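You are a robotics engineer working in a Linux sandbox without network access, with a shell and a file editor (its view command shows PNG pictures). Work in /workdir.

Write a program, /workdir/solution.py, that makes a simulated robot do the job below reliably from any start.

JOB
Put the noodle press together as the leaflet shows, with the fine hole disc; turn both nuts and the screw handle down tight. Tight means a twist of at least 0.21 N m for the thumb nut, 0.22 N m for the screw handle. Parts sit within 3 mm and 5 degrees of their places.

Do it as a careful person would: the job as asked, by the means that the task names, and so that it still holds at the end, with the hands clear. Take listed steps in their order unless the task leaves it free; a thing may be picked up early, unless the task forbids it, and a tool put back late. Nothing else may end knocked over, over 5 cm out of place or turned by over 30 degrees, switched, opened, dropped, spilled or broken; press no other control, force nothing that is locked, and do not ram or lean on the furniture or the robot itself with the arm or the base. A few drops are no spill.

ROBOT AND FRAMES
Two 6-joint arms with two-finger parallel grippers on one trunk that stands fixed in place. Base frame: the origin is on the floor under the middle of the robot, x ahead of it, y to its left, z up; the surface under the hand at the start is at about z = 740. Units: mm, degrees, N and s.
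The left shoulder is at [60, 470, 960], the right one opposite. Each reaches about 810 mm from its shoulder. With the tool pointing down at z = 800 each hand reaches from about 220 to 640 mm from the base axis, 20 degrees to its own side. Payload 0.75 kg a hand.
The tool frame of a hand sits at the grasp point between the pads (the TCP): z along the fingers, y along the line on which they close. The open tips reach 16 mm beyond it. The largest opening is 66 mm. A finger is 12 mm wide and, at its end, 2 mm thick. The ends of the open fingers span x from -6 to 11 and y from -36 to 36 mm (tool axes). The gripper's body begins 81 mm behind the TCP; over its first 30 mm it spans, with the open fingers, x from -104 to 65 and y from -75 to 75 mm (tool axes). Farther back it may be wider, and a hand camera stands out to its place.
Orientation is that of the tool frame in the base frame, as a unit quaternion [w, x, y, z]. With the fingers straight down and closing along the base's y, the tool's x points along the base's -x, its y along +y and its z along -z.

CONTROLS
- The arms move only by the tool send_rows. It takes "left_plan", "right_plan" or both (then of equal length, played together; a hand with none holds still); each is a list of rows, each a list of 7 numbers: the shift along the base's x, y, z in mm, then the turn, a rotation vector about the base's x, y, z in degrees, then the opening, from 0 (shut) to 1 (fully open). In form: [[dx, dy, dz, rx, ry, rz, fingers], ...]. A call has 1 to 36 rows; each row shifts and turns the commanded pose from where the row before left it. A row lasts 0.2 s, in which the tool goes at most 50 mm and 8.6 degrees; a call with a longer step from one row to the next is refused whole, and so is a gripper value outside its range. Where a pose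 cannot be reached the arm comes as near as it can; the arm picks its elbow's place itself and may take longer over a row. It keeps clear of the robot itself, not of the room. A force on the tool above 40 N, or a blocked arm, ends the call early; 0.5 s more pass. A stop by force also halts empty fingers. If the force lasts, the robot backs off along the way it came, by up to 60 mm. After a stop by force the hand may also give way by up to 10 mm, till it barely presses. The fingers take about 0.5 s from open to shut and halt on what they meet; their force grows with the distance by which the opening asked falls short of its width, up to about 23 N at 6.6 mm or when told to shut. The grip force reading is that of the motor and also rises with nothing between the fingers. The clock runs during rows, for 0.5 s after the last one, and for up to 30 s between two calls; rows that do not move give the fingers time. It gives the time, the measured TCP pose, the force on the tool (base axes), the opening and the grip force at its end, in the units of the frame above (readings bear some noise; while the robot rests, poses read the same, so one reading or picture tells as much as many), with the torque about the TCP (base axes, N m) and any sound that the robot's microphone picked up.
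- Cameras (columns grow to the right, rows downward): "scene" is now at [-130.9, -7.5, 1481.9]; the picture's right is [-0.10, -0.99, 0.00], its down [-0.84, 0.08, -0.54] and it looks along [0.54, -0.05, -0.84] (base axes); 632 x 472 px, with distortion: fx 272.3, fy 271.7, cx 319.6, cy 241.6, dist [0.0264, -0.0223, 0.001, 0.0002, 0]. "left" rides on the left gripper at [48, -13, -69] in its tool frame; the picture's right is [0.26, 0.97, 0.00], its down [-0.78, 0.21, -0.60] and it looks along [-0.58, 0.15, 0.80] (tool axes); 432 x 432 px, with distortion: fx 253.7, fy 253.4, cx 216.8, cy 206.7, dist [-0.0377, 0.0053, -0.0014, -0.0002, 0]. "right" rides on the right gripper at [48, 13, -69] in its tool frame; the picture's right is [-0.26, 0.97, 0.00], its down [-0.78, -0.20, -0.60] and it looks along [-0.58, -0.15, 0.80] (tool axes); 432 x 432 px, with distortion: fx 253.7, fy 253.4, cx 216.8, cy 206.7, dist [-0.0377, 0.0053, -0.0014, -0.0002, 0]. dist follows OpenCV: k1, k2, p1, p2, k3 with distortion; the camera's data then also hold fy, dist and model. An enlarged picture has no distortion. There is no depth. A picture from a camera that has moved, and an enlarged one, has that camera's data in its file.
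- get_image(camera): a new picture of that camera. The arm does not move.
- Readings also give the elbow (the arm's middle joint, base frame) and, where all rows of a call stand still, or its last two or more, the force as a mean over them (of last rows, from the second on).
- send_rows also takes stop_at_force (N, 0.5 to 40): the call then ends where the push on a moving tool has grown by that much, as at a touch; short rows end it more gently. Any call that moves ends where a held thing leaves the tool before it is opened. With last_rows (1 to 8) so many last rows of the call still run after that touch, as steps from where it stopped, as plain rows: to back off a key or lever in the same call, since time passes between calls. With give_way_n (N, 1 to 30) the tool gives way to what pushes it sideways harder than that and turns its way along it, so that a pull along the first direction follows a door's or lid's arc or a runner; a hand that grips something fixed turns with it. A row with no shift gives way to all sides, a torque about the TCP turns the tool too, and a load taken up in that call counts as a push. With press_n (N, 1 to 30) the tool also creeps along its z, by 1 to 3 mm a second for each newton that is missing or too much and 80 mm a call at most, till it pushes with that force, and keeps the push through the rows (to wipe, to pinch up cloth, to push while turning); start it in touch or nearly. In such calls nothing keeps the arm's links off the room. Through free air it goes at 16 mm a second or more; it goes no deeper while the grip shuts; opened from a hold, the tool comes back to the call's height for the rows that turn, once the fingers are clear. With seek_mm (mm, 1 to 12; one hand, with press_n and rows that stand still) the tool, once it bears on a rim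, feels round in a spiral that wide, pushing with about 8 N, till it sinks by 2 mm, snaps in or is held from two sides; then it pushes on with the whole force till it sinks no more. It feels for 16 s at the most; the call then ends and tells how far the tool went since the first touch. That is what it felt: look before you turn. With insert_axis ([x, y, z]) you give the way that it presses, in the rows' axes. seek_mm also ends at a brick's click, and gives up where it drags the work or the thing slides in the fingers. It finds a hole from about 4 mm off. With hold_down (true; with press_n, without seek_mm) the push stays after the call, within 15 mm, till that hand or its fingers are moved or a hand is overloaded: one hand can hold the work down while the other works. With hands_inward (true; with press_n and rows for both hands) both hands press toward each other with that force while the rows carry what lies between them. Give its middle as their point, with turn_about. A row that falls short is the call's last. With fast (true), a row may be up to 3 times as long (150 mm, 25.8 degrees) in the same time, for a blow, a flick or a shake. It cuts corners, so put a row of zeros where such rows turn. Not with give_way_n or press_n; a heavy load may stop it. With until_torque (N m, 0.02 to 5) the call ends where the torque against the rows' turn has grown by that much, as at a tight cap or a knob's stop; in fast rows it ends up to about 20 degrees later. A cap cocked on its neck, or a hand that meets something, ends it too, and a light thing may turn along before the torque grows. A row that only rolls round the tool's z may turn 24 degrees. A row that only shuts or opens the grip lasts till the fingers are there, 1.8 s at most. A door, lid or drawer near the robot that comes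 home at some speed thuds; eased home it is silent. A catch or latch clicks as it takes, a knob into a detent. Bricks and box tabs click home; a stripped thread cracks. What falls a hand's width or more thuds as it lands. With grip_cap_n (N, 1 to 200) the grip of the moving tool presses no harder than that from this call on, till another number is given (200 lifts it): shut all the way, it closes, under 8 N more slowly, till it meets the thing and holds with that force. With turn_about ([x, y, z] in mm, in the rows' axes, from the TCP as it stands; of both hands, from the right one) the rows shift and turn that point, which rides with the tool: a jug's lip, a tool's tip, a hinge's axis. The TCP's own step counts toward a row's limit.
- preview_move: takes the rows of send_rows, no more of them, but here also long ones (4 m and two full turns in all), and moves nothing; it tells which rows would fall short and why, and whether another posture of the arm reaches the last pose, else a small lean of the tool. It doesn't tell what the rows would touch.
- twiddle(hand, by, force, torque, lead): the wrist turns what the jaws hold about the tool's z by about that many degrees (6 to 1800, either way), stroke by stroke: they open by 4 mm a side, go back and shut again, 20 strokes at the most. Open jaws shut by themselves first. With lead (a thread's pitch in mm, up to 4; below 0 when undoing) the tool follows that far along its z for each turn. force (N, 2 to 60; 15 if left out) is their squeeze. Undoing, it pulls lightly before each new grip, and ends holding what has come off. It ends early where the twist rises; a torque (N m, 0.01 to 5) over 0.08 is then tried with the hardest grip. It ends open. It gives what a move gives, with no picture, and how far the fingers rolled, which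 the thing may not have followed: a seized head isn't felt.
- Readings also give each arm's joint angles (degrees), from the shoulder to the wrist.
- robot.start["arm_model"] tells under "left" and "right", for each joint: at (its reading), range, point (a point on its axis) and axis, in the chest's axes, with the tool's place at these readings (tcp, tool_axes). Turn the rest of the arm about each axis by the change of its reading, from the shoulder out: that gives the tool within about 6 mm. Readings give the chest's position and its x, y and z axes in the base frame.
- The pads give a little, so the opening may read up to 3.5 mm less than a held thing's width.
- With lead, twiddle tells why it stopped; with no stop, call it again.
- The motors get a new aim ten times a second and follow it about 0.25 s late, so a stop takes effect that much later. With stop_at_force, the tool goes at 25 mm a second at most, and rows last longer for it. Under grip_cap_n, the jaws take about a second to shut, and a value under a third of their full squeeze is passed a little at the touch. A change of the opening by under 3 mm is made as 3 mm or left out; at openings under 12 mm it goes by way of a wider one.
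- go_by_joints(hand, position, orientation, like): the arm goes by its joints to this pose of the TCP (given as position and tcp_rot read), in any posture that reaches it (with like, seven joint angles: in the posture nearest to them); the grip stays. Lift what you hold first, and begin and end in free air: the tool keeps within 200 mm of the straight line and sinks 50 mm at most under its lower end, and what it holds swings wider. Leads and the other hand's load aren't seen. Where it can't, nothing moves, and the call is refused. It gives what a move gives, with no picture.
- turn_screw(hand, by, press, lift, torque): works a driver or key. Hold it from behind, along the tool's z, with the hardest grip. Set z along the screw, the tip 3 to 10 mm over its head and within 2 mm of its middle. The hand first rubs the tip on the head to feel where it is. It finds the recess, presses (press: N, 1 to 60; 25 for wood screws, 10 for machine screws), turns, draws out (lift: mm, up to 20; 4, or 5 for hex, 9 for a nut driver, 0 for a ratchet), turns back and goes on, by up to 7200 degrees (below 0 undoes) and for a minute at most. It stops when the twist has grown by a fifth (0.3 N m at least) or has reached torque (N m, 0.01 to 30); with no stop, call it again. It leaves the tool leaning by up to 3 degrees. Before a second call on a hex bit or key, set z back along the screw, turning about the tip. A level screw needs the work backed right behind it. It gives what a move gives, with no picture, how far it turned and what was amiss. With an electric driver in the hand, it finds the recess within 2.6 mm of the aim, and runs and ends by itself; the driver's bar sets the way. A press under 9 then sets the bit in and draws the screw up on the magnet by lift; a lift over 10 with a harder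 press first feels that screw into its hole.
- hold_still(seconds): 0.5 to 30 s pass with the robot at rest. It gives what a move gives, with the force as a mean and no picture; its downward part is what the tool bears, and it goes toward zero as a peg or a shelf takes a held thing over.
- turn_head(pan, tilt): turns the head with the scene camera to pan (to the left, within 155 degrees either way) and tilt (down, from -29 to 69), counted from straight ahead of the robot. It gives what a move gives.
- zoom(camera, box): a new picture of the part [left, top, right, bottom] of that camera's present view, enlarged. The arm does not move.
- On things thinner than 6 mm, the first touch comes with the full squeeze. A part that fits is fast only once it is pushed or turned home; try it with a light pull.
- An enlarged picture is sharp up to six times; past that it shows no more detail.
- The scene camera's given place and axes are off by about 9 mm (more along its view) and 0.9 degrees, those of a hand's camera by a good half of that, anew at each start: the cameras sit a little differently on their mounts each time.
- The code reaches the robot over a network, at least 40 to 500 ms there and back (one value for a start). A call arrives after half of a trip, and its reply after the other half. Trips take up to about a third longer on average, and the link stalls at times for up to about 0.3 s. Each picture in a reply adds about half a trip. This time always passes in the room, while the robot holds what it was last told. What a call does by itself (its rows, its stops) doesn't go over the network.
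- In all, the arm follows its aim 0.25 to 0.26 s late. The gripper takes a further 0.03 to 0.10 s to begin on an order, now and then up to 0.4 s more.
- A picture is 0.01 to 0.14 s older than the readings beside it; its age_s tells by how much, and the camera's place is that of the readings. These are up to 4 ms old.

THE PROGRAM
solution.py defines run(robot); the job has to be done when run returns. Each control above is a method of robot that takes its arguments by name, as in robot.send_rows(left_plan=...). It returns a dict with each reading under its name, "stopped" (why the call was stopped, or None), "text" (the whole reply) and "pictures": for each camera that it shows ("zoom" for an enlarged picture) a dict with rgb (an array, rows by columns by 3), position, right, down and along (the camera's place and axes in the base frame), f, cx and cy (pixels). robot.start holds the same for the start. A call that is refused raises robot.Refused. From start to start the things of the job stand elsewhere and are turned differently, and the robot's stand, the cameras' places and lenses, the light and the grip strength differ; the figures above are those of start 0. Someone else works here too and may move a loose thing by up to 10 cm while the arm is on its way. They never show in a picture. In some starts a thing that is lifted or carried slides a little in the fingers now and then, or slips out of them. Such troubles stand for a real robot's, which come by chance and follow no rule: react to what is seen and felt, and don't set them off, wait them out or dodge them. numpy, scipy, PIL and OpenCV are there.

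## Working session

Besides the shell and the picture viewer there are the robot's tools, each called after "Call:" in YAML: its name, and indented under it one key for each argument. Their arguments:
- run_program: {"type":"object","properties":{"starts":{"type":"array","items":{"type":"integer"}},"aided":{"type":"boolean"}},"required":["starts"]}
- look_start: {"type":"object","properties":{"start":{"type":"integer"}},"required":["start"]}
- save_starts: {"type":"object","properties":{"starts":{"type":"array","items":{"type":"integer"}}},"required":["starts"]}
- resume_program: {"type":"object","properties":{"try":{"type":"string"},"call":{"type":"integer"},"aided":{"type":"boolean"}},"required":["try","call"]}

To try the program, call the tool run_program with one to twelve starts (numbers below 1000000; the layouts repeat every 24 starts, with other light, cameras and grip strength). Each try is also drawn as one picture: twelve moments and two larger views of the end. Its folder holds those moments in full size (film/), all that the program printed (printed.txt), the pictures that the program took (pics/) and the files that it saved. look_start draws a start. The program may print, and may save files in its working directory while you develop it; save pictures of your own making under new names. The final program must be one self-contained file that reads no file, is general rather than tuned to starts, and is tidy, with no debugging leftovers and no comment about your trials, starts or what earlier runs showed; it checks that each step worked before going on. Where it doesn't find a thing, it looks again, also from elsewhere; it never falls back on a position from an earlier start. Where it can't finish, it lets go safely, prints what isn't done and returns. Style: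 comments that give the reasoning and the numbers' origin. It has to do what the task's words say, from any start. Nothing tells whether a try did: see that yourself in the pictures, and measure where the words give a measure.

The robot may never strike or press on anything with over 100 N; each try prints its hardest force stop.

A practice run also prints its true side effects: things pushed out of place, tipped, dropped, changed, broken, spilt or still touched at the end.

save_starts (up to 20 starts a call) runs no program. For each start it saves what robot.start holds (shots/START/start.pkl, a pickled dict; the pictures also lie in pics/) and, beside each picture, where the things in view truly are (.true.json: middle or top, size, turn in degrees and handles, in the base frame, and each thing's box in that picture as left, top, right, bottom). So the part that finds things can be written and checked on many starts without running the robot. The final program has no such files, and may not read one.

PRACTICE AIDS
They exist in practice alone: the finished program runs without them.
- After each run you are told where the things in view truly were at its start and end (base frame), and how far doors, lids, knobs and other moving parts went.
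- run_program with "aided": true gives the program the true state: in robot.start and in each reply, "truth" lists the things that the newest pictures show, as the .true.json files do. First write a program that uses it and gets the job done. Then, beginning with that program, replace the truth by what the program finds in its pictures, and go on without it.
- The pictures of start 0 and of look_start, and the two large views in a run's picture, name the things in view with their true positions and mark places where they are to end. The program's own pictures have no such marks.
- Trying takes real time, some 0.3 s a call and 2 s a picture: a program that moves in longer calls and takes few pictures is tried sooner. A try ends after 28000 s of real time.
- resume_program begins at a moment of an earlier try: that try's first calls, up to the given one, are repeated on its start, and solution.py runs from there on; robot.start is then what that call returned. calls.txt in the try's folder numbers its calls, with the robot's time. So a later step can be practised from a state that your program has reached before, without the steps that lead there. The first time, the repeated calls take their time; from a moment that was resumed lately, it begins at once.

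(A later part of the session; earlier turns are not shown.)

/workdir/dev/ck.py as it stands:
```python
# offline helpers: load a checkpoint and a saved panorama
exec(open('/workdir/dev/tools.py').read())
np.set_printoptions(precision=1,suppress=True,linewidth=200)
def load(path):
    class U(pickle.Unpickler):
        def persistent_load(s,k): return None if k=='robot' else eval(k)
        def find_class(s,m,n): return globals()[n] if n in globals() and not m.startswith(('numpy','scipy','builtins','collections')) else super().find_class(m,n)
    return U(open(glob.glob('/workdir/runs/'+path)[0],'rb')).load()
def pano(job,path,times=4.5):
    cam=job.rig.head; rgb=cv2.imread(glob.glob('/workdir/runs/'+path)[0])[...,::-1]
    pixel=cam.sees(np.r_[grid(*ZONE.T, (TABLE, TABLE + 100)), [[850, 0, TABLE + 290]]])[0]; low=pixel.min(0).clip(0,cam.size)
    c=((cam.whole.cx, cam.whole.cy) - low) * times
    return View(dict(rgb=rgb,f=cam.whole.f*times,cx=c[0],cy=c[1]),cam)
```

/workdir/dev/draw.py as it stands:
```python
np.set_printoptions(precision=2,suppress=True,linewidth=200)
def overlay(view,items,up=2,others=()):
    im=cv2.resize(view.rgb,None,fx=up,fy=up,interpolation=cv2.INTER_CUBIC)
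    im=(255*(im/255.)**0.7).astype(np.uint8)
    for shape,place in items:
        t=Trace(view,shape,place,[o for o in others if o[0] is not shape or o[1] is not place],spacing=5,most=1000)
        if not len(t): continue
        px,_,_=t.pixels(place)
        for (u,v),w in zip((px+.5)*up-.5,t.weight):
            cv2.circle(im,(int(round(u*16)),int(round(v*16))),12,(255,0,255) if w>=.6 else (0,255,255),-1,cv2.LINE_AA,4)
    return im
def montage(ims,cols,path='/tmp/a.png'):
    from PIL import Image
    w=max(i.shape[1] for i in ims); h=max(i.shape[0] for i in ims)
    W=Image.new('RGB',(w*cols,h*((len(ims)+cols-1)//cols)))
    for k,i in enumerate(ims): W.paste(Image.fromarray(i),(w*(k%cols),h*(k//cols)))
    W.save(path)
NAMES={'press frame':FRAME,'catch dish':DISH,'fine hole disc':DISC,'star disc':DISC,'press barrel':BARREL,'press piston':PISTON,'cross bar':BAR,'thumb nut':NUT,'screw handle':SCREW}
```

```bash
cd /workdir; cat src/87_handle.py
```

```text
# ---------------------------------------------------------------- taking and putting

def check_way_up(rig, arm, thing):
    """From afar, a nut or the bar looks much the same either way up; from near, one of the two fits better."""
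    def merit(fit):
        return fit.merit * min(1, 0.5 + colour_share(view, colours(view), thing.kind, fit.place)[0])

    view = rig.picture(arm.camera, thing)
    doubt = rig.belief.expect(thing, arm.camera)[1] + np.diag(np.square([2, 2, 2, 3, 3, 2]))
    starts = [thing.place] + [thing.place @ turned_about(pose(), z * UP, (180, 0, 0))
                              for z in (thing.shape.middle[2], thing.kind.bulk[0, 2])]
    same, *overs = (locate(view, thing.shape, start, doubt, rig.blockers(view, thing)) for start in starts)
    over = max(overs, key=merit)
    if merit(over) > max(merit(same), 0.5):
        thing.put(None, over.place, [2, 2, 1, 2, 2, 2])
        raise Trouble(f"the {thing.name} lies the other way up")


def approach(rig, arm, thing, grip):
    """Brings the open fingers round a thing, looking again as they come nearer."""
    def over(height):
        tool = thing.place @ grip.hold
        return shifted(tool, height * way_out(tool, grip.backward))

    rig.travel(arm, arm.reach(over(60)))
    if thing.moved and thing.parent is None and thing.kind in FROM_BELOW:
        check_way_up(rig, arm, thing)
    rig.confirm(arm.camera, thing)
    arm.glide(over(30), 12)
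    rig.confirm(arm.camera, thing)
    for _ in range(3):
        arm.settle(over(16), -10 * way_out(arm.place, grip.backward))
        rig.confirm(arm.camera, thing)
        if norm(gap(arm.place, over(16))[:2]) < 1:
            break
    arm.glide(over(0), 5)


def holds(arm, width):
    """The pads give, so the opening reads up to 3.5 mm less than the width that they hold."""
    return max(width - 4.5, 0.4) < arm.reading("opening") < width + 2


def look_at_load(rig, arm):
    """Finds how the thing lies in the fingers. It may have slid along the pads, or swung between them."""
    thing = arm.load
    if not holds(arm, arm.held.width):
        rig.forget(thing)
        raise Trouble(f"the {thing.name} is no longer in the fingers")
    for doubt in (1, 4):
        thing.loosen([doubt, 0.2, doubt, doubt, 2 * doubt, doubt / 2], arm.place)
        if rig.look(arm.camera, thing):
            return
    view, pads = arm.camera.shoot(), apply(arm.place, (2, 0, 9))
    doubt, blockers = np.diag(np.square([4, 4, 4, 5, 5, 5])), rig.blockers(view, thing)
    starts = [turned_about(thing.place, pads, angle * arm.place[:3, 1]) for angle in range(-90, 91, 10)]
    starts += [shifted(thing.place, -slid * UP) for slid in (8, 16, 24)]
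    fits = [locate(view, thing.shape, start, doubt, blockers) for start in starts]
    # A pose in which little of the thing shows fits too easily.
    best = max(fits, key=lambda fit: fit.merit * (fit.count > 0.4 * max(other.count for other in fits)))
    if best.merit < 0.5:
        raise Trouble(f"the {thing.name} is not as it should be in the fingers")
    thing.put(arm, best.place, [3, 1, 3, 2, 4, 2], arm.place)
    rig.observe(view, thing, start=best.place)


def as_planned(arm, hold):
    """Whether the held thing lies within 4 mm and 8 degrees of this hold."""
    return norm(gap(arm.load.place @ hold, arm.place) * (1, 1, 1, 0.5, 0.5, 0.5)) < 4


def grasp(rig, arm, thing, grip):
    arm.grip(grip.opening)
    approach(rig, arm, thing, grip)
    if thing.kind is DISC and hole_count(arm.camera.shoot(thing.outline), thing) < FEW_HOLES:
        raise WrongDisc("that is not the fine hole disc")
    if lowest_tip(arm.place, grip.opening) < TABLE + 1:
        arm.push(shifted(arm.place, -2.5 * UP))
    arm.grip(0)
    if not holds(arm, grip.width):
        raise Trouble(f"the fingers missed the {thing.name}")
    # Closing draws the thing to the middle between the fingers.
    thing.put(arm, thing.place, [1, 1.5, 1, 2, 2, 1], arm.place)
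    arm.load, arm.held, thing.raised, thing.refuted = thing, grip, 0.0, []
    arm.relax()


def pick(rig, arm, thing, grip):
    if arm.load is thing:
        return
    rig.park(rig.other(arm))
    grasp(rig, arm, thing, grip)
    start = shifted(arm.place, arm.overreach(arm.place, thing.kind))
    if norm(gap(arm.place, start)) > 3:
        arm.glide(shifted(start, 3 * UP), 5)
    # Under a load the stretched arm sags by up to 2 cm; each move makes up for what the last one lacked.
    lifted = shifted(start, (HOVER if grip.backward else 25) * UP)
    for _ in range(3):
        arm.glide(lifted, 6)
        if gap(arm.place, lifted)[2] < (4 if grip.backward else 8):
            break
    if gap(arm.place, lifted)[2] > 20:
        let_go(arm, None, thing.place, flat(3, 3))
        raise Trouble(f"the {arm.hand} hand does not lift the {thing.name}")
    look_at_load(rig, arm)


def turn_over(rig, thing):
    """Takes a thing that lies upside down, and passes it to the other hand, which so has it the right way up."""
    takes = sorted(Planner(rig, thing, choice=FROM_BELOW[thing.kind]).options(rig.arms), key=rating)
    arm, grip = next(((arm, grip) for _, arm, grip in takes if meeting(rig, thing, arm, grip.hold)[2]), (None, None))
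    if grip:
        pick(rig, arm, thing, grip)
        _, tool, grip = meeting(rig, thing, arm, arm.hold.hold)
    if not grip:
        raise Trouble(f"the {thing.name} cannot be turned over")
    rig.travel(arm, arm.reach(tool))
    look_at_load(rig, arm)
    arm.rest()
    grasp(rig, rig.other(arm), thing, grip)
    arm.load = None
    arm.grip(released(arm.held))
    arm.glide(shifted(arm.place, 50 * way_out(arm.place, True)), 6)
    look_at_load(rig, rig.other(arm))
    rig.park(arm)


def let_go(arm, parent, place, sigma):
    """Opens the fingers; the thing is then taken to lie at that place."""
    arm.relax()
    arm.load.put(parent, place, sigma)
    arm.load = None
    arm.grip(released(arm.held))


def misfit(thing, seat):
    """How far a thing is from its seat: sideways, in height, and in tilt."""
    off = inv(seat.place) @ thing.place
    return norm(off[:2, 3]), off[2, 3], tilt_of(off)


def seated(thing, seat):
    aside, height, tilt = misfit(thing, seat)
    # The tilt of a flat thing is seen only to some degrees, but one that is cocked also stands high.
    return thing.parent is seat.parent and aside < 3 and -5 < height < 3 and tilt < 7


def inspect(rig, arm, thing, doubt, views=1):
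    """Finds how a thing sits on the frame, in so many pictures from farther off and from different sides."""
    frame, seen = thing.root, 0
    for arm, rolls in itertools.product((arm, rig.other(arm)), ((-30, 0, 30), (-150, -120, 120, 150), (-90, -60, 60, 90))):
        if seen == views:
            break
        rig.park(rig.other(arm))
        q = rig.vantage(arm, thing.outline, 230, rolls, but=thing)
        if q is not None:
            rig.travel(arm, q)
            arm.grip(WIDEST)
            rig.confirm(arm.camera, frame)
            thing.loosen(np.multiply(doubt, not seen))
            seen += thing in rig.look(arm.camera, frame, thing, points=thing.outline)
    if not seen:
        rig.forget(thing)
        raise Trouble(f"the {thing.name} is not where it was put")


def lay_down(rig, arm, seat):
    """Puts the held thing on the table."""
    thing = arm.load
    rig.travel(arm, arm.reach(seat.way(inv(thing.local))[0]))
    look_at_load(rig, arm)
    _, hover, down = seat.way(inv(thing.local))
    arm.glide(hover, 8)
    for depth in (4, 9):
        if arm.push(shifted(down, -depth * UP))[2] < -2.5:
            break
    if misfit(thing, seat)[1] > 8:
        raise Trouble(f"something lies where the {thing.name} was to go")
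    let_go(arm, None, shifted(seat.place, gap(seat.place, thing.place)[:3] * (1, 1, 0)), flat(3, 3))
    arm.glide(shifted(arm.place, 30 * way_out(arm.place)), 8)
    rig.confirm(arm.camera, thing)


def set_down(rig, arm):
    """Lowers what the hand holds, however that hangs, on the freest spot within reach, till it touches."""
    thing, obstacles = arm.load, rig.obstacles(arm)
    # It may fall over, so the spots are well inside the table's edge and the scene camera's view.
    spots = grid(np.arange(rig.near + 110, 580, 35), np.arange(-420, 421, 35), [TABLE + 10])
    for spot in sorted(spots, key=lambda spot: -obstacles.room(np.array([[*spot, 0]]), table=False, enough=130)):
        for roll in (0, 90, -90):
            tool = upright(*spot, bearing(spot - arm.link.shoulder) + roll) @ aimed((0, 0, 0), 0)
            height = min(apply(tool @ thing.local, thing.kind.balls[:, :3])[:, 2].min(), lowest_tip(tool, WIDEST))
            way = [shifted(tool, (TABLE + by - height) * UP) for by in (70, *range(20, -21, -5))]
            if arm.strain([way[0], way[4]], obstacles, load=thing.kind) < 3:
                rig.travel(arm, arm.reach(way[0]))
                for tool in way[1:]:
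                    if arm.push(tool, 5)[2] < -5:
                        break
                let_go(arm, None, thing.place, flat(10, 10))
                arm.glide(way[0], 8)
                rig.forget(thing)
                return
    raise Trouble(f"there is no room to put the {thing.name} down")


def bring(rig, arm, seat):
    """Carries the held thing to just over the rim of its seat."""
    def way():
        return seat.way(inv(arm.load.local))

    hold = inv(arm.load.local)
    rig.travel(arm, arm.reach(way()[0]))
    look_at_load(rig, arm)
    if not as_planned(arm, hold) and np.isinf(Planner(rig, arm.load).strain(arm, arm.hold, seat)):
        raise Trouble(f"the {arm.load.name} has slid in the fingers")
    for k in range(1, len(way()) - 1):
        rig.confirm(arm.camera, seat.parent.root)
        arm.glide(way()[k], 10)
    rig.confirm(arm.camera, seat.parent.root)


def line_up(rig, arm, seat, within):
    """Brings the held thing to rest over the rim, true to a picture that shows it together with its seat."""
    def hover():
        return seat.way(inv(thing.local))[-2]

    thing = arm.load
    # What counts is the part of it that meets the rim: for the bar, that is its two ends.
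    rim = [(-STUD, 0, 0), (STUD, 0, 0)] if thing.kind is BAR else [(0, 0, 0)]
    for _ in range(5):
        arm.settle(hover(), within=min(within, 0.7))
        thing.loosen([0.3, 0.1, 0.3, 0.2, 0.5, 0.2], arm.place)
        points = np.r_[thing.outline, thing.outline - (HOVER + 12) * UP, [seat.place[:3, 3]]]
        seen = rig.look(arm.camera, seat.parent, thing, points=points)
        if thing not in seen:
            look_at_load(rig, arm)
        if seat.parent not in seen:  # a nut hides all of the frame that is near it
            rig.confirm(arm.camera, seat.parent.root)
        off = apply(thing.place, rim) - apply(hover() @ thing.local, rim)
        if np.linalg.norm(off[:, :2], axis=1).max() < within:
            break


def lower(rig, arm, seat, within):
    """Lowers the held thing into its seat. Where it is caught on the rim, it is lifted and lined up again,
    from the third time on a little to each side in turn."""
    def height():
        return (arm.place - seat.way(inv(arm.load.local))[-1])[2, 3]

    beyond = 4 if seat.plumb else 0 if seat.drop else 2
    for aside in (0, 0, *ring_of(1.5 * within, 0, 5)[[0, 2, 4, 1, 3]]):
        line_up(rig, arm, seat._replace(local=shifted(seat.local, aside)), within)
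        start, depth = arm.place, height()
        # The joints are soft, about 0.6 N a millimetre, so a few millimetres beyond a touch press but lightly.
        for down in [down for down in (HOVER + 7, HOVER + 12) if down < depth] + [depth + beyond]:
            short = arm.push(shifted(start, -down * UP))
            if short[2] < -9:
                break
        if height() < 4.5:
            return
        arm.push(start)
    raise Trouble(f"the {arm.load.name} does not go in")


def tamp(rig, arm, disc, seat):
    """A disc may wedge aslant in the ring. A fingertip on its high edge tips it flat; which edge that is
    hardly shows from above, so each side is pressed in turn."""
    def tips(turn, spot):
        tool = pose(turn=turn) @ aimed((0, 0, 0), 0, x=3.2)
        return shifted(tool, apply(seat.place, spot) - lowest_tip(tool, 0) * UP)

    spots, obstacles = ring_of(15, 4, 6), Obstacles(rig.layout(but=[disc]))
    turns = [rot((0, 0, yaw)) @ rot((0, tilt, 0)) for yaw in range(0, 360, 20) for tilt in (0, -15, 15, -30, 30)]
    strain, turn = min(((arm.strain([tips(turn, spot + 24 * UP) for spot in spots], obstacles, 0, 8), turn)
                        for turn in turns), key=rating)
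    if np.isfinite(strain):
        rig.park(rig.other(arm))
        rig.travel(arm, arm.reach(tips(turn, 70 * UP)))
        arm.grip(0)
        rig.confirm(arm.camera, seat.parent)
        for spot in spots:
            arm.settle(tips(turn, spot + 26 * UP), within=1.5)
            arm.push(tips(turn, spot))
            arm.push(tips(turn, spot + 26 * UP), 6)
        disc.put(seat.parent, seat.place, flat(0.5))


def see_to(rig, arm, thing, seat, views):
    """Takes a better look at a part that does not seem to sit right."""
    if thing.kind is DISC:
        tamp(rig, arm, thing, seat)
    inspect(rig, arm, thing, [2, 2, 3, 4, 4, 1], views)


def insert(rig, arm, seat, within):
    """Lowers the held thing, which is over the rim of its seat, lets go and sees how it sits."""
    thing = arm.load
    lower(rig, arm, seat, within)
    if seat.plumb:
        # A nut or the screw stays on the start of its thread, with the fingers round it.
        let_go(arm, seat.parent, thing.place, [1.5, 1.5, 2, 3, 3, 0.5])
    elif seat.sideways:
        let_go(arm, seat.parent, seat.place, flat(2, 0.5))
        arm.glide(shifted(arm.place, 45 * way_out(arm.place, True)), 5)
    else:
        let_go(arm, seat.parent, seat.place, [1.5, 1.5, 2, 3, 3, 0.5])
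        arm.glide(shifted(arm.place, 25 * way_out(arm.place)), 6)
        rig.confirm(arm.camera, thing.root)
        if not (rig.look(arm.camera, thing) and seated(thing, seat)):
            see_to(rig, arm, thing, seat, views=1)


def centre(rig, arm, dish, seat, within, allowed):
    """Nothing guides the dish to the middle of the base, and it may shift as the fingers open. So it is measured
    from two sides, and taken again till it lies within allowed, which grows with each try."""
    for allowed in (*np.linspace(allowed, 2.4, 4), np.inf):
        inspect(rig, arm, dish, flat(2.5), views=2)
        options = list(Planner(rig, dish).options(rig.arms)) if allowed < misfit(dish, seat)[0] < 20 else []
        if not options:
            return
        _, arm, grip = min(options, key=rating)
        pick(rig, arm, dish, grip)
        insert(rig, arm, seat.turned(DISH, yaw_of(dish.place) - yaw_of(seat.place)), within)


def pull(rig, frame, haul, stretch):
    """Pinches the post and pulls the frame along one stretch, leg by leg, or till the post creeps in the fingers."""
    def post(place):
        return apply(place, (haul.post, 0, PINCH))

    def before(distance):
        return shifted(hold, post(frame.place) - post(stretch[0]) + distance * way_off(hold))

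    def check(good, mishap):
        # The fingers are wedges: the deeper the post of 14 mm lies between them, the less their opening reads.
        if not (good and 6 < arm.reading("opening") < 16):
            raise Trouble(mishap)

    arm, hold = haul.arm, pinch(rig, haul, frame, stretch)[1]
    if hold is None:
        raise Trouble("the fingers do not get at the frame's post")
    arm.grip(36)
    rig.travel(arm, arm.reach(before(55)))
    rig.confirm(arm.camera, frame)
    arm.settle(before(28), -10 * way_off(hold), within=1.5)
    rig.confirm(arm.camera, frame)
    arm.glide(before(0), 5)
    try:
        arm.grip(0)
        check(True, "the fingers missed the post")
        start, lag = shifted(arm.place, -post(frame.place)), np.zeros(3)
        for place in [*stretch[2:-1:2], *stretch[-1:] * 4]:
            was = arm.place
            # The frame takes up to 25 N, under which the soft arm trails its command by up to 10 cm.
            # Each leg allows for the last one's lag.
            lag = arm.push(shifted(start, post(place) + lag), 5) * (1, 1, 0)
            frame.local = towed(frame.place, haul.post, gap(was, arm.place)[:3] * (1, 1, 0))
            frame.loosen([3, 3, 1, 1, 1, 3])
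            rig.confirm(arm.camera, frame)
            check(tilt_of(frame.place) < 6 and norm(lag) < 125, "the frame does not follow")
            crept = (apply(arm.place, (2, 0, TIP - BITE)) - post(frame.place)) @ way_off(hold)
            if not -14 < crept < 7 or norm(post(frame.place) - post(stretch[-1])) < 6:
                break
    finally:
        arm.relax()
        arm.grip(36)
        arm.glide(shifted(arm.place, 45 * way_off(hold)), 8)
        frame.put(None, FRAME.lying(*frame.place[:2, 3], yaw_of(frame.place)), flat(4, 3))
    rig.confirm(arm.camera, frame)


def drag(rig, frame, haul):
    """Takes the frame along a haul's path, with a new hold on its post for each stretch."""
    post = (haul.post, 0, PINCH)
    track = np.array([apply(place, post) for place in haul.path])
    rig.park(rig.other(haul.arm))
    for _ in range(10):
        path = [frame.place]
        for point in track[cdist(track, [apply(frame.place, post)]).argmin() + 1:]:
            path.append(towed(path[-1], haul.post, (point - apply(path[-1], post)) * (1, 1, 0)))
        if len(path) < 2 + workable(haul.arm, frame.place, 8):
            return
        pull(rig, frame, haul, stretches(path)[0])
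    raise Trouble("the frame does not follow")
```

```bash
cd /workdir; cat src/88_thread.py src/90_job.py
```

```text
# ---------------------------------------------------------------- screwing home

# grip is how the fingers take it from above, lift how far they rise to go back round it, and tight the twist asked for.
Thread = collections.namedtuple("Thread", "pitch grip lift tight")
THREADS = {NUT: Thread(1.25, GRIPS[NUT][0]._replace(opening=42), 0, 0.21),
           SCREW: Thread(1.75, Grip(aimed(HANDLE, 6, x=0), 18, 38, 0, True), 24, 0.22)}
ROLL = 158.0  # how far the wrist is turned either way


def fold(rig, arm, frame):
    """Swings the held screw in line with the fingers."""
    screw = arm.load
    for _ in range(3):
        if in_line(screw.local):
            return
        strain, way = folding(arm, frame, screw.local, rig.obstacles(arm))
        if np.isinf(strain):
            break
        rig.travel(arm, arm.reach(way[0]))
        look_at_load(rig, arm)
        rig.confirm(arm.camera, frame)
        way = folding(arm, frame, screw.local, rig.obstacles(arm))[1]
        arm.glide(way[1], 8)
        try:
            arm.follow([arm.reach(tool, arm.goal) for tool in way[2:-2]], learn=0)
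        finally:
            arm.glide(way[-2], 5)
        handle = apply(screw.place, HANDLE)
        screw.put(arm, turned_about(screw.place, handle, swing(screw.place[:3, 2], UP)), [1.5, 0.5, 1, 1, 4, 1],
                  pose(handle, arm.place[:3, :3]))
        arm.glide(way[-1], 10)
        look_at_load(rig, arm)
    if not in_line(screw.local):
        raise Trouble("the screw does not swing upright in the fingers")


def over_thread(arm, thing):
    """The tool's pose for a stroke: upright over the thing, with the wrist wound back as far as it can be."""
    tool = thing.place @ THREADS[thing.kind].grip.hold
    tool = turned_about(tool, apply(tool, (0, 0, 10)), swing(tool[:3, 2], -UP))
    q = arm.link.inverse(tool)
    if q is None:
        raise Trouble(f"the {arm.hand} hand does not reach the {thing.name}")
    # The handle can be taken again after each half turn, a nut at any turn.
    room = q[5] - arm.errors[5] + ROLL
    return tool @ spun(-room + (room % 180 if thing.kind is SCREW else 0))


def look_at_thread(rig, arm, thing, seat):
    """Tells whether the thing is seen. If not at once, the frame may have shifted, or the thing sit cocked."""
    for doubt in ([0.4, 0.4, 1, 0.5, 0.5, 5], [1.5, 1.5, 2, 6, 6, 10]):
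        thing.loosen(doubt)
        if thing in rig.look(arm.camera, seat.parent, thing, points=np.r_[thing.outline, [seat.place[:3, 3]]]):
            return True
        rig.confirm(arm.camera, seat.parent)
    return False


def take_again(rig, arm, thing, seat):
    """Winds the open hand back and shuts it on the thing."""
    thread = THREADS[thing.kind]
    if norm(gap(arm.place, over_thread(arm, thing))[:2]) > 12:
        rig.travel(arm, arm.reach(shifted(over_thread(arm, thing), 45 * UP)))
        rig.confirm(arm.camera, seat.parent)
    else:
        if thread.lift:
            arm.glide(shifted(arm.place, thread.lift * UP), 10)
        arm.roll(arm.reach(over_thread(arm, thing))[5], fast=True)
    arm.grip(thread.grip.opening)
    seen = look_at_thread(rig, arm, thing, seat)
    # The joints sag and creep, so the hand is set right for each stroke.
    tool = over_thread(arm, thing)
    if gap(tool, arm.place)[2] > 12:
        if norm(gap(arm.place, tool)[:2]) > 2:
            arm.settle(shifted(tool, 22 * UP), within=1.0)
        arm.glide(tool, 6)
    if norm(gap(arm.place, tool) * (1, 1, 0.4, 0.5, 0.5, 0.1)) > (3 if thread.lift else 1.5):
        arm.settle(tool, within=1.0)
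    arm.rest()
    arm.grip(0)
    if not holds(arm, thread.grip.width):
        if not seen:
            rig.forget(thing)
        raise Trouble(f"the fingers missed the {thing.name} on its thread")


def tighten(arm, idle):
    """Turns on by small steps, and gives the greatest twist beyond the idle one. At about 0.35 N m the pads slip
    and begin to creep off sideways, so it ends at 0.31, or as soon as the twist falls."""
    most = 0.0
    for _ in range(16):
        arm.follow([arm.goal + (0, 0, 0, 0, 0, turn) for turn in (1.5, 3)], learn=0)
        most = max(most, arm.twist - idle)
        if most > 0.31 or arm.twist - idle < most - 0.1:
            break
    arm.relax()
    return most


def screw_home(rig, arm, thing, seat):
    """Turns a thing that stands on its thread down, stroke by stroke, till it is tight."""
    thread, idle, twists, heights = THREADS[thing.kind], [0.06], [], []
    rig.park(rig.other(arm))
    # A nut takes about 7 strokes, the screw 12. The twist is read to some 0.03 N m, hence the margin.
    for _ in range(24):
        take_again(rig, arm, thing, seat)
        # A stop takes a quarter of a second, so the last turns are made slowly.
        start = arm.q[5]
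        heights.append(misfit(thing, seat)[1])
        near = heights[-1] < thread.pitch * (ROLL - start) / 360 + 1.8
        if arm.roll(ROLL, learn=0, fast=not near, until_torque=0.1 if near else 0.2):
            twists.append(tighten(arm, np.median(idle)))
        else:
            idle.append(arm.twist)
        turn = arm.q[5] - start
        # The stroke sets it straight on its thread, even if it sat cocked.
        height = max(heights[-1] - thread.pitch * turn / 360, 0)
        thing.put(seat.parent, seat.place @ upright(0, 0, height, yaw_of(thing.local) - turn), [0.4, 0.4, 0.7, 1, 1, 2])
        arm.grip(thread.grip.opening)
        stuck = len(heights) > 8 and heights[-9] - heights[-1] < 1
        if max(twists, default=0) > thread.tight + 0.07 or len(twists) == 4 or stuck:
            break
    arm.glide(shifted(arm.place, 30 * UP), 8)
    look_at_thread(rig, arm, thing, seat)
    if not seated(thing, seat):
        raise Trouble(f"the {thing.name} does not go down its thread")
    if max(twists, default=0) < thread.tight:
        raise Trouble(f"the {thing.name} is not tight")
# ---------------------------------------------------------------- the job

class Job:
    def __init__(self, robot):
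        self.rig = Rig(robot)
        new = functools.partial(Thing, self.rig.belief)
        self.leaflet, self.frame, self.block = new(LEAFLET), new(FRAME), new(BLOCK)
        self.dish, self.barrel, self.piston, self.bar, self.screw = map(new, (DISH, BARREL, PISTON, BAR, SCREW))
        self.discs = [new(DISC, raised=STAND_TOP), new(DISC, raised=STAND_TOP)]
        self.nuts = [new(NUT, "first nut"), new(NUT, "second nut")]
        # Large things are searched for first: a small one may fit a part of a large one.
        self.loose = [self.frame, self.bar, self.dish, self.screw, self.barrel, self.block, self.piston,
                      *self.discs, *self.nuts]
        self.done = []

    def pending(self):
        """The parts still to go on, in the leaflet's order, each with its seat and how closely it is lined up
        (a third of its play)."""
        frame = self.frame
        steps = [(self.dish, Seat(frame, pose((0, 0, BASE_TOP)), lift=50, drop=0.5, sideways=92), 0.8),
                 # The fingers do not fit into the ring beside the disc, so it is let go where it was lined up.
                 (self.discs[0], Seat(frame, pose((0, 0, LEDGE)), 15, 60, drop=15 + HOVER), 0.7),
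                 (self.barrel, Seat(frame, pose((0, 0, LEDGE + 3)), 12, 50), 1.0),
                 (self.piston, Seat(self.barrel, pose(), 60, 25), 0.6),
                 (self.bar, Seat(frame, pose((0, 0, BAR_SEAT)), 30, 20), 0.7),
                 # The nuts and the screw slide on freely; only their last 7 and 10 mm are turned.
                 (self.nuts[0], Seat(frame, pose((-STUD, 0, NUT_SEAT)), 16, 12, drop=7, plumb=True), 0.6),
                 (self.nuts[1], Seat(frame, pose((STUD, 0, NUT_SEAT)), 16, 12, drop=7, plumb=True), 0.6),
                 (self.screw, Seat(frame, pose((0, 0, BOSS_TOP - 57)), 57, 10, drop=10, plumb=True), 0.8)]
        return [step for step in steps if step[0] not in self.done]

    # ---- looking

    def overview(self):
        return self.rig.head.panorama(np.r_[grid(*ZONE.T, (TABLE, TABLE + 100)), [[850, 0, TABLE + 290]]])

    def wake(self):
        """Finds the things, and how the arms and cameras truly stand to them."""
        rig = self.rig
        for arm in rig.arms:
            arm.follow(arm.eased([arm.goal, PARK]))
        view = self.overview()
        rig.discover(view, [self.leaflet], np.array([[560, -350], [900, 350]]))
        rig.discover(view, self.loose)
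        rig.near = near_edge(view)
        self.discs.sort(key=lambda disc: -hole_count(view, disc) if disc in rig.things else -FEW_HOLES)
        for arm in rig.arms:
            with contextlib.suppress(Trouble):  # every later picture adds to the calibration, too
                self.calibrate(arm)
        for disc in [disc for disc in self.discs if disc in rig.things]:
            stand = Thing(rig.belief, STAND)
            stand.put(None, STAND.lying(*disc.place[:2, 3]), flat(2))
            rig.things.append(stand)

    def calibrate(self, arm):
        """Ties the hand's camera to its fingers, and both to the table, by pictures from several poses."""
        rig = self.rig
        rig.park(rig.other(arm))
        rig.travel(arm, np.array([-35 * np.sign(arm.link.shoulder[1]), -10, 100, 0, 90, 0]))
        for opening in (10, 33, WIDEST):
            arm.grip(opening)
            rig.observe(View(arm.camera.enlarge((40, 90), (382, 432)), arm.camera), arm)
        for rolls in ((-30, 0, 30), (-120, -90, 90, 120)) if self.frame in rig.things else ():
            q = rig.vantage(arm, apply(self.frame.place, [(0, 0, 80)]), 330, rolls, but=self.frame)
            if q is not None:
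                rig.travel(arm, q)
                view = arm.camera.shoot()
                for thing in sorted(rig.things, key=lambda thing: thing is not self.frame):
                    if arm.camera.sees(thing.outline)[1].mean() > 0.7:
                        rig.observe(view, thing)

    def survey(self):
        """Checks where everything stands, since someone may have moved it, and searches for what is missing."""
        def in_doubt(thing):
            if thing not in rig.things:
                return True
            thing.loosen(flat(0.7, 0.5))
            whole = len(Trace(view, thing.shape, thing.place, whole=True))
            return not rig.observe(view, thing) and rig.shown(view, thing) > 0.6 * whole

        rig = self.rig
        for arm in rig.arms:
            rig.park(arm)
        view = self.overview()
        # The frame is never hidden, and where it is missed, nothing else can be judged.
        if in_doubt(self.frame):
            rig.forget(self.frame)
            self.frame.refuted = []
            rig.discover(view, [self.frame])
        if self.frame not in rig.things:
            self.sweep(self.frame, 420)
        rig.discover(view, [thing for thing in self.loose[1:] if thing.parent is None and in_doubt(thing)])
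        rig.ghosts = []

    def look_from_afar(self, points, distance):
        """A picture of these points from the nearer free hand that gets a sight of them; None if neither does."""
        rig = self.rig
        for arm in sorted(rig.arms, key=lambda arm: norm(points[0] - arm.link.shoulder)):
            q = None if arm.load else rig.vantage(arm, points, distance)
            if q is not None:
                rig.park(rig.other(arm))
                rig.travel(arm, q)
                arm.grip(WIDEST)
                return arm.camera.shoot()
        return None

    def sweep(self, thing, distance=300):
        """Searches the table with the hands' cameras, beginning where the thing was last."""
        spots = [thing.middle * (1, 1, 0) + TABLE * UP, *grid((330, 480, 630), range(-450, 451, 180), [TABLE])]
        for spot in sorted(spots, key=lambda spot: norm(spot - thing.middle)):
            view = self.look_from_afar(spot + ring_of(40, 15), distance)
            if view:
                self.rig.discover(view, [thing])
            if thing in self.rig.things:
                return
        raise Trouble(f"the {thing.name} is not to be found")

    def seek(self, thing, seat):
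        """Finds a part that the scene camera does not show on the table: it may have dropped into its seat."""
        rig, last = self.rig, thing.place
        place = shifted(seat.turned(thing.kind, yaw_of(last) - yaw_of(seat.place)).place, seat.drop * seat.plumb * UP)
        view = self.look_from_afar(apply(place, thing.kind.balls[:, :3]), 230)
        if view and rig.observe(view, self.frame):
            thing.put(seat.parent, place, [3, 3, 4, 4, 4, 10])
            # The empty ring has edges much like those of a disc, but not its colour.
            empty = thing.kind is DISC and colour_share(view, colours(view), DISC, thing.place)[0] < 0.3
            if not empty and rig.observe(view, thing, least=0.55):
                rig.things.append(thing)
                return
            thing.put(None, last, np.zeros(6))
        self.sweep(thing)

    # ---- building

    def at_hand(self, thing):
        """Whether a part lies on the table, ready to be taken."""
        return thing in self.rig.things and thing.parent is None and not thing.upside_down

    def movable(self, but=None):
        return [thing for thing, _, _ in self.pending() if self.at_hand(thing) and thing.kind is not DISC and thing is not but]

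    def shift(self, move):
        pick(self.rig, move.arm, move.thing, move.grip)
        lay_down(self.rig, move.arm, move.seat)

    def able(self):
        return [arm for arm in self.rig.arms if workable(arm, self.frame.place)]

    def nearest(self):
        return min(self.able() or self.rig.arms, key=lambda arm: norm(self.frame.middle - arm.link.shoulder))

    def next_move(self, thing, seat):
        """The move that brings the thing to its seat or nearer to that; None if there is none."""
        arms = self.able() if seat.plumb else self.rig.arms
        return Planner(self.rig, thing).route(seat, arms) or make_room(self.rig, thing, seat, arms, self.movable(but=thing))

    def rehearse(self, haul=None):
        """Plans the rest of the job, after a haul if one is given, without moving. Gives the number of parts that
        would be left over and the cost of the moves up to there."""
        def suppose(move):
            move.thing.parent, move.thing.local = move.seat.parent, move.seat.local
            # Each time that a part is laid down is a risk, most of all for the thin disc.
            costs.append(move.cost + (0 if move.seat.parent else 8 if move.thing.kind is DISC else 2))

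        rig, steps, costs = self.rig, self.pending(), [haul.cost if haul else 0]
        saved = [(thing, thing.parent, thing.local) for thing in rig.things]
        try:
            for thing in haul.in_way if haul else ():
                move = out_of_way(rig, self.frame, haul, thing)
                if not move:
                    return len(steps), np.inf
                suppose(move)
            self.frame.local = haul.path[-1] if haul else self.frame.local
            for k, (thing, seat, _) in enumerate(steps):
                for _ in range(4):
                    move = self.at_hand(thing) and self.next_move(thing, seat)
                    if not move:
                        break
                    suppose(move)
                if self.at_hand(thing) or seat.plumb and not self.able():
                    return len(steps) - k, sum(costs)
            return 0, sum(costs)
        finally:
            for thing, parent, local in saved:
                thing.parent, thing.local = parent, local

    def haul(self):
        """Pulls the frame elsewhere, after clearing its way, if the job cannot be finished where it stands and gets
        farther there. Tells whether it did."""
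        rig, best = self.rig, ((self.rehearse()[0], -np.inf), None)
        for arm in rig.arms if best[0][0] else ():
            whole = 0
            for haul in itertools.islice(choice_of_hauls(rig, arm, self.frame, self.movable()), 12):
                outcome = self.rehearse(haul)
                best, whole = min(best, (outcome, haul), key=rating), whole + (outcome[0] == 0)
                if whole == 2:
                    break
        haul = best[1]
        if haul:
            for thing in haul.in_way:
                move = out_of_way(rig, self.frame, haul, thing)
                if not move:
                    raise Trouble(f"the {thing.name} is in the frame's way")
                self.shift(move)
            self.doubt_dish()
            drag(rig, self.frame, haul)
        return bool(haul)

    def doubt_dish(self):
        """The dish stands loose on the base, so it is measured again whenever that may have shaken it."""
        self.done = [thing for thing in self.done if thing is not self.dish]

    def carry(self, move, within):
        """Takes a part to its seat."""
        rig, thing, arm = self.rig, move.thing, move.arm
        pick(rig, arm, thing, move.grip)
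        if thing is self.screw:
            fold(rig, arm, self.frame)
        if not as_planned(arm, move.grip.hold):
            move = Planner(rig, thing).direct(move.seat, [arm])
        if not move:
            raise Trouble(f"the {thing.name} does not get to its place as it lies in the fingers")
        bring(rig, arm, move.seat)
        insert(rig, arm, move.seat, within)

    def fetch(self, thing, seat, within):
        """Makes one move toward getting the thing into its seat; gives the arm that has put it there, if one has."""
        held = thing.parent in self.rig.arms
        if thing.kind in FROM_BELOW and thing.upside_down:
            turn_over(self.rig, thing)
            return None
        # The frame is best pulled near while it is bare.
        if not held and not (self.done and self.able()) and self.haul():
            return None
        move = self.next_move(thing, seat)
        if move and move.seat.parent:
            self.carry(move, within)
            return move.arm
        if held and not (move and move.thing is thing):
            self.put_aside(thing.parent)
        elif move:
            self.shift(move)
        elif not self.haul():
            raise Trouble(f"neither hand gets the {thing.name} to its place")
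        return None

    def advance(self, thing, seat, within):
        """Gets on with one step; tells whether the thing is now in its seat, and tight if it screws."""
        def entered():
            """Whether the thing is in its seat, or lacks only being turned down or centred."""
            aside, _, tilt = misfit(thing, seat)
            nearly = seat.plumb and aside < 4 or seat.sideways and aside < 20 and tilt < 4
            return seated(thing, seat) or thing.parent is seat.parent and nearly

        rig = self.rig
        for arm in rig.arms:
            if arm.load not in (None, thing):
                self.put_aside(arm)
        if thing not in rig.things:
            self.seek(thing, seat)
        if thing.parent is seat.parent and not entered():
            see_to(rig, self.nearest(), thing, seat, views=2)
        if not entered():
            arm = self.fetch(thing, seat, within)
            if arm is None:
                return False
            if not entered():
                raise Trouble(f"the {thing.name} does not sit right")
        elif seat.plumb and not self.able():
            if not self.haul():
                raise Trouble("the frame cannot be brought within reach")
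            return False
        else:
            arm = self.nearest()
        if seat.plumb:
            screw_home(rig, arm, thing, seat)
        elif seat.sideways:
            # Half of what is allowed, or three quarters once other parts are in the way of the hand.
            centre(rig, arm, thing, seat, within, 2.2 if self.done else 1.5)
        if not seated(thing, seat):
            raise Trouble(f"the {thing.name} is off its place")
        if thing is self.bar:  # it lies level on the posts, with 0.75 mm of play round the studs
            thing.put(seat.parent, seat.place, flat(0.4, 0.3))
        return True

    def build(self):
        """Works on the first step that is not done, till all are or one has gone wrong a dozen times."""
        mishaps = collections.Counter()
        for _ in range(70):
            if not self.pending():
                return
            thing, seat, within = self.pending()[0]
            try:
                self.recover(afresh=mishaps[thing] % 3 == 2)
                self.survey()
                if self.advance(thing, seat, within):
                    self.done.append(thing)
                    if thing is self.screw:
                        self.doubt_dish()
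            except (Trouble, np.linalg.LinAlgError) as trouble:
                mishaps[thing] += 1
                if mishaps[thing] == 12:
                    raise Trouble(trouble) from trouble
                print(f"Trying again, as {trouble}.")
                for arm in self.rig.arms:
                    arm.shunned = np.r_[arm.shunned, [arm.q]]
                if isinstance(trouble, WrongDisc):
                    self.discs.reverse()

    # ---- when something goes wrong

    def put_aside(self, arm):
        """Lays what a hand holds on a free spot, so that it can be taken afresh."""
        move = Planner(self.rig, arm.load).aside([arm], lambda place: 0)
        if move:
            with contextlib.suppress(Trouble):
                lay_down(self.rig, arm, move.seat)
        if arm.load:
            set_down(self.rig, arm)

    def recover(self, afresh):
        """After a mishap: opens the hands that hold nothing, and if asked, puts down what the others hold."""
        for arm in self.rig.arms:
            if arm.load and not holds(arm, arm.held.width):
                self.rig.forget(arm.load)
            if arm.load and afresh:
                self.put_aside(arm)
            elif not arm.load and arm.order == 0:
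                arm.grip(min(arm.opening + 12, WIDEST))

    def leave(self):
        """Leaves the hands empty and clear."""
        for act in (lambda: self.recover(afresh=True), *(functools.partial(self.rig.park, arm) for arm in self.rig.arms)):
            try:
                act()
            except Trouble as trouble:
                print(f"While clearing the hands: {trouble}.")


def run(robot):
    job = Job(robot)
    try:
        job.wake()
        job.build()
    except Trouble as trouble:
        print(f"Giving up, as {trouble}.")
    job.leave()
    undone = [thing.name for thing, _, _ in job.pending()]
    print("Not done: " + ", ".join(undone) if undone else "The press is put together, and the nuts and the screw are tight.")
```

```bash
cd /workdir; ls runs | tail -12; cat dev/log.py; cat dev/harness.py | head -80; cat dev/refind.py
```

```text
042_start55
042_start56
043_start101
043_start51
043_start57
043_start58
043_start72
043_start73
043_start74
043_start77
043_start79
043_start98
# ======== DEV LOGGING ========
def _wrap(name,before=None,after=None,owner=None):
    G=globals(); f=getattr(owner,name) if owner else G[name]
    def g(*a,**k):
        if before: before(*a,**k)
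        r=f(*a,**k)
        if after: after(r,*a,**k)
        return r
    setattr(owner,name,g) if owner else G.__setitem__(name,g)
def T(): return '[%d t=%.0f]'%(SPY.n,SPY.t)
def tr(thing): truth(thing.kind.name,'frame')
EV=[]
def ev(s): EV.append(s)
_wrap('pick',lambda rig,a,t,g:print(T(),'PICK',t.name,a.hand,'from',t.place[:3,3],'tilt %.0f'%tilt_of(t.place@g.hold@pose(turn=(180,0,0))),'w',g.width,'back',g.backward),
      lambda r,rig,a,t,g:print(T(),'  picked',a.reading('opening'),a.reading('finger_force'),'in hand',gap(inv(g.hold),t.local)))
_wrap('lay_down',lambda rig,a,s:(print(T(),'LAY',a.load.name,s.place[:3,3]),ev('lay '+a.load.name)))
_wrap('set_down',lambda rig,a:(print(T(),'SETDOWN',a.load.name),ev('SETDOWN '+a.load.name)))
_wrap('bring',lambda rig,a,s:print(T(),'BRING',a.load.name))
_wrap('drag',lambda rig,f,h:(print(T(),'HAUL',h.arm.hand,h.post,len(h.path),gap(h.path[0],h.path[-1]),[t.name for t in h.in_way]),ev('haul %s %d'%(h.arm.hand,10*len(h.path)))),lambda r,rig,f,h:(print(T(),'  hauled',gap(h.path[-1],f.place)),truth('frame','dish')))
_wrap('pull',lambda rig,f,h,s:print(T(),' PULL',len(s),gap(s[0],s[-1]),'cost %.1f'%pinch(rig,h,f,s)[0]),lambda r,rig,f,h,s:(print(T(),'  pulled',gap(s[-1],f.place)),ev('pull')))
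_wrap('line_up',None,lambda r,rig,arm,seat,w:print(T(),'  lined',gap(seat.way(inv(arm.load.local))[-2],arm.place)))
_wrap('push',None,lambda r,arm,*a,**k:print('    push short',r,arm.reading('ft_force')),Arm)
_wrap('let_go',lambda arm,parent,*a:print(T(),'  let go',arm.load.name,parent and (inv(parent.place)@arm.load.place)[:3,3],'tilt %.1f'%tilt_of(arm.load.place),'tool',parent and (inv(parent.place)@arm.place)[:3,3]))
def _insp(r,rig,arm,thing,*a,**k):
    print(T(),'  inspected',thing.name,thing.local[:3,3],'tilt %.1f'%tilt_of(thing.local),'world',gap(thing.root.place,thing.place)[:2]); tr(thing)
    ev('%s@%.1f'%(thing.name,norm(thing.local[:2,3])))
_wrap('inspect',None,_insp)
_wrap('insert',None,lambda r,rig,arm,seat,w:print(T(),'  inserted'))
_wrap('take_again',None,lambda r,rig,arm,thing,seat:print(T(),'  stroke',thing.name,np.array(misfit(thing,seat)),'off',gap(arm.place,over_thread(arm,thing)),'open',arm.reading('opening'),arm.reading('finger_force')))
_tighten=tighten
def tighten(arm,idle):
    ser=[]; f=arm.follow
    def note():
        y=''
        if 'now' in SPY.__dict__ and os.environ.get('YAW','1'):
            SPY.zoom(camera=arm.hand,box=[100,150,330,380]); c=[t for t in SPY.now if t['name'] in('thumb nut','screw handle')]
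            if c: y='/%.0f'%min(c,key=lambda t:norm((arm.place[:3,3]-t['centre'])[:2]))['yaw']
        ser.append('%.0f:%.2f%s'%(arm.q[5],arm.twist,y))
    def follow(*a,**k):
        r=f(*a,**k); note(); return r
    note(); arm.follow=follow
    try: r=_tighten(arm,idle)
    finally: del arm.follow
    note()
    print(T(),'  TWIST %.2f idle %.2f'%(r,idle),arm.reading('opening'),arm.reading('finger_force'),' '.join(ser)); ev('%.2f'%r)
    return r
_wrap('fold',None,lambda r,rig,arm,f:print(T(),'  folded %.1f'%norm(swing(-arm.load.local[:3,2],UP)),apply(arm.load.local,HANDLE)))
_wrap('advance',lambda job,thing,*a:checkpoint(job,thing.name),lambda r,job,thing,s,w:(print(T(),'ADVANCED',thing.name,r,np.array(misfit(thing,s))),r and ev('['+thing.name+']')),Job)
_wrap('rehearse',None,lambda r,job,h=None:print('  rehearsed',h and (h.arm.hand,len(h.path)),r[0],'%.1f'%r[1]),Job)
_wrap('wake',None,lambda r,job:print(T(),'WOKE near',job.rig.near,'missing',[t.name for t in job.loose+[job.leaflet] if t not in job.rig.things]),Job)
_wrap('forget',lambda rig,t:print(T(),'  FORGET',t.name,t.place[:3,3]),None,Rig)
_wrap('back_out',lambda rig,a:(print(T(),'  BACK OUT'),ev('backout')),None,Rig)
_wrap('sweep',lambda job,t,*a:(print(T(),'  SWEEP',t.name),ev('sweep')),None,Job)
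_wrap('put_aside',lambda job,a:print(T(),'  PUT ASIDE'),None,Job)
def _cap(job,*a,**k):
    if SPY.t>float(os.environ.get('CAP',2900)): raise SystemError('TIME CAP')
_wrap('survey',_cap,None,Job)
_ti=Trouble.__init__
def _trouble(self,*a):
    _ti(self,*a); print(T(),'TROUBLE',*a); ev('!%d %s'%(SPY.n,*a))
Trouble.__init__=_trouble
_hc=hole_count
def hole_count(*a):
    n=_hc(*a); print('    holes',n); return n
_init=Job.__init__
def _remember(job,robot):
    global JOB
    JOB=job; _init(job,robot)
Job.__init__=_remember
def _end(job):
    say('; '.join(EV)[-1500:])
    say(T(),'END cpu %.0f rss %d'%(time.process_time(),resource.getrusage(resource.RUSAGE_SELF).ru_maxrss/1024),'pending',[s[0].name for s in job.pending()])
_run=run
def run(robot):
    try: _run(spy(robot))
    except SystemError: ev('TIME CAP')
    except Exception:
        print(traceback.format_exc()); checkpoint(JOB,'CRASH'); raise
    finally: _end(JOB)
def resume(robot,path):
    spy(robot); job=restore(path)
    def go():
        try: job.build()
        except Trouble as t: print('Giving up',t)
        job.leave()
    try: guarded(job,go)
    finally: _end(job)
_wrap('turn_over',lambda rig,t:(print(T(),'TURN OVER',t.name),ev('turnover '+t.name)),lambda r,rig,t:print(T(),'  turned over',t.local[:3,3],tilt_of(t.local)))
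_wrap('grasp',None,lambda r,rig,a,t,g:print(T(),'  grasped',a.hand,a.reading('opening'),a.reading('finger_force')))
# ======== DEV HARNESS ========
import pickle,time,os,traceback,json,resource,builtins
exec(open('/workdir/dev/draw.py').read())
LOGF=None
def print(*a,**k):
    global LOGF
    LOGF=LOGF or open('log.txt','a',buffering=1)
    builtins.print(*a,**k,file=LOGF)
def say(*a): builtins.print(*a,flush=True); print(*a)
class Spy:
    def __init__(s,robot): s._r=robot; s.start=robot.start; s.n=0; s.truth={}; s.t=0; s._note(robot.start); s.f=open('readings.txt','a',buffering=1)
    def _note(s,r):
        s.t=r.get('time',s.t)
        if r.get('truth'): s.now=r['truth']; s.truth.update({t['name']+(str(i) if 'nut' in t['name'] else ''):t for i,t in enumerate(r['truth'])})
    def __getattr__(s,name):
        f=getattr(s._r,name)
        if name=='Refused': return f
        def g(**kw):
            s.n+=1; r=f(**kw); s._note(r)
            if name!='zoom':
                h='left' if 'left_plan' in kw else 'right'
                s.f.write(json.dumps([s.n,s.t,h,len(kw.get(h+'_plan',[])),*[r.get(h+'_'+k) for k in('position','joint angles','ft_force','torque','opening','finger_force')],r.get('stopped')])+'\n')
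            if r.get('stopped'): print('  !! stop at call',s.n,name,r['stopped'])
            if 'heard' in r.get('text','').lower(): print('  !! sound at',s.n,[l for l in r['text'].split('\n') if 'heard' in l.lower()])
            return r
        return g
SPY=None; LOGV=[]
_fitted=Rig.fitted
def fitted(self,*a,**k):
    f=_fitted(self,*a,**k); LOGV[:]=[f]; return f
Rig.fitted=fitted
_observe=Rig.observe
def observe(self,view,node,*a,**k):
    before=node.place; cam=view.camera
    ok=_observe(self,view,node,*a,**k); f=LOGV[-1]
    name=getattr(node,'name','fingers'); d=gap(before,f.place)
    tr=''
    if "now" in SPY.__dict__ and node not in self.arms:
        T=[t for t in SPY.now if NAMES.get(t['name']) is node.kind]
        if T:
            t=min(T,key=lambda t:norm(node.middle-t['centre'])); tr=' err %s tilt %.1f/%s'%(np.round(node.middle-t['centre'],1),tilt_of(node.place),t.get('tilt'))
    print('    [%d] %s sees %-7s %s sc %.2f n %d sur %.1f d %s%s'%(SPY.n,cam.name,name,'ok' if ok else 'NO',f.score,f.count,f.surprise,np.round(d,1),tr))
    os.makedirs('ov',exist_ok=True); big=view.width>700
    if not big or not os.path.exists('ov/%04d.pkl'%SPY.n) or not ok:
        pickle.dump(dict(jpg=cv2.imencode('.jpg',view.rgb,[cv2.IMWRITE_JPEG_QUALITY,95])[1],f=view.f,cx=view.cx,cy=view.cy,place=view.place,cam=cam.name,
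            things=[(t.kind.name,t.place) for t in self.things],jaws=[(a.opening,a.place) for a in self.arms],name=name,fit=f.place,ok=ok,prior=before,
            spread=self.belief.expect(node,cam)[1],truth=SPY.__dict__.get('now')),open('ov/%04d.pkl'%SPY.n,'wb'))
    return ok
Rig.observe=observe
_settle=Arm.settle
def settle(self,tool,*a,**k):
    n=SPY.n; _settle(self,tool,*a,**k); print('    settle %s in %d: %s'%(self.hand,SPY.n-n,gap(self.place,tool)))
Arm.settle=settle
def _globals():
    return {k:v for k,v in globals().items() if isinstance(v,(Kind,type)) and getattr(v,'__module__',None)==Kind.__module__}
def checkpoint(job,label=''):
    G=_globals(); ids={id(v):k for k,v in G.items()}; ids.update({id(v.shape):k+'.shape' for k,v in G.items() if isinstance(v,Kind)})
    class P(pickle.Pickler):
        def persistent_id(s,o): return 'robot' if o is job.rig.robot else ids.get(id(o))
    job.rig.last={k:v for k,v in job.rig.last.items() if k!='pictures'}
    with open('ck_%d.pkl'%SPY.n,'wb') as f: P(f).dump(job)
    print('== checkpoint',SPY.n,label,'t=%.0f cpu=%.0f'%(SPY.t,time.process_time()))
def restore(path):
    class U(pickle.Unpickler):
        def persistent_load(s,k): return SPY if k=='robot' else eval(k)
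    job=U(open(path,'rb')).load(); SPY.n=int(path.split('_')[-1][:-4])
    r0=[a.read for a in job.rig.arms]
    job.rig.call('hold_still',seconds=0.5)
    print('restored; arms off by',[gap(r,a.read) for r,a in zip(r0,job.rig.arms)])
    return job
def spy(robot):
    global SPY
    SPY=Spy(robot); return SPY
def truth(*names):
    for t in SPY.__dict__.get('now',[]):
        if any(n in t['name'].split() for n in names) and t['centre'][2]>758 or t['centre'][2]<700: print('    TRUTH',*[v for k,v in t.items() if k not in('box','size')])
def guarded(job,f):
    try: f()
    except Exception:
        checkpoint(job,'CRASH'); raise
exec(open('/workdir/dev/ck.py').read())
def view_of(job,run,n):
    e=pickle.load(open('/workdir/runs/%s/ov/%04d.pkl'%(run,n),'rb'))
    return View(dict(rgb=cv2.imdecode(e['jpg'],1),f=e['f'],cx=e['cx'],cy=e['cy']),job.rig.head),e
if __name__=='__main__':
  run=sys.argv[1]
  for n in map(int,sys.argv[2:]):
    job=load('%s/ck_%d.pkl'%(run,n)); rig=job.rig; F=job.frame; view,e=view_of(job,run,n)
    T=[t for t in e['truth'] if 'frame' in t['name']][0]; print(n,'truth',T['centre'],T['yaw'],'belief',F.middle,yaw_of(F.place))
    print(' shown',rig.shown(view,F),'whole',len(Trace(view,F.shape,F.place,whole=True)))
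    t0=time.time()
    for m,p in rig.candidates(view,colours(view),F,FRAME.lies,ZONE): print('  %.2f'%m,p[:3,3],'%.0f'%yaw_of(p))
    print('  %.0fs'%(time.time()-t0))
```

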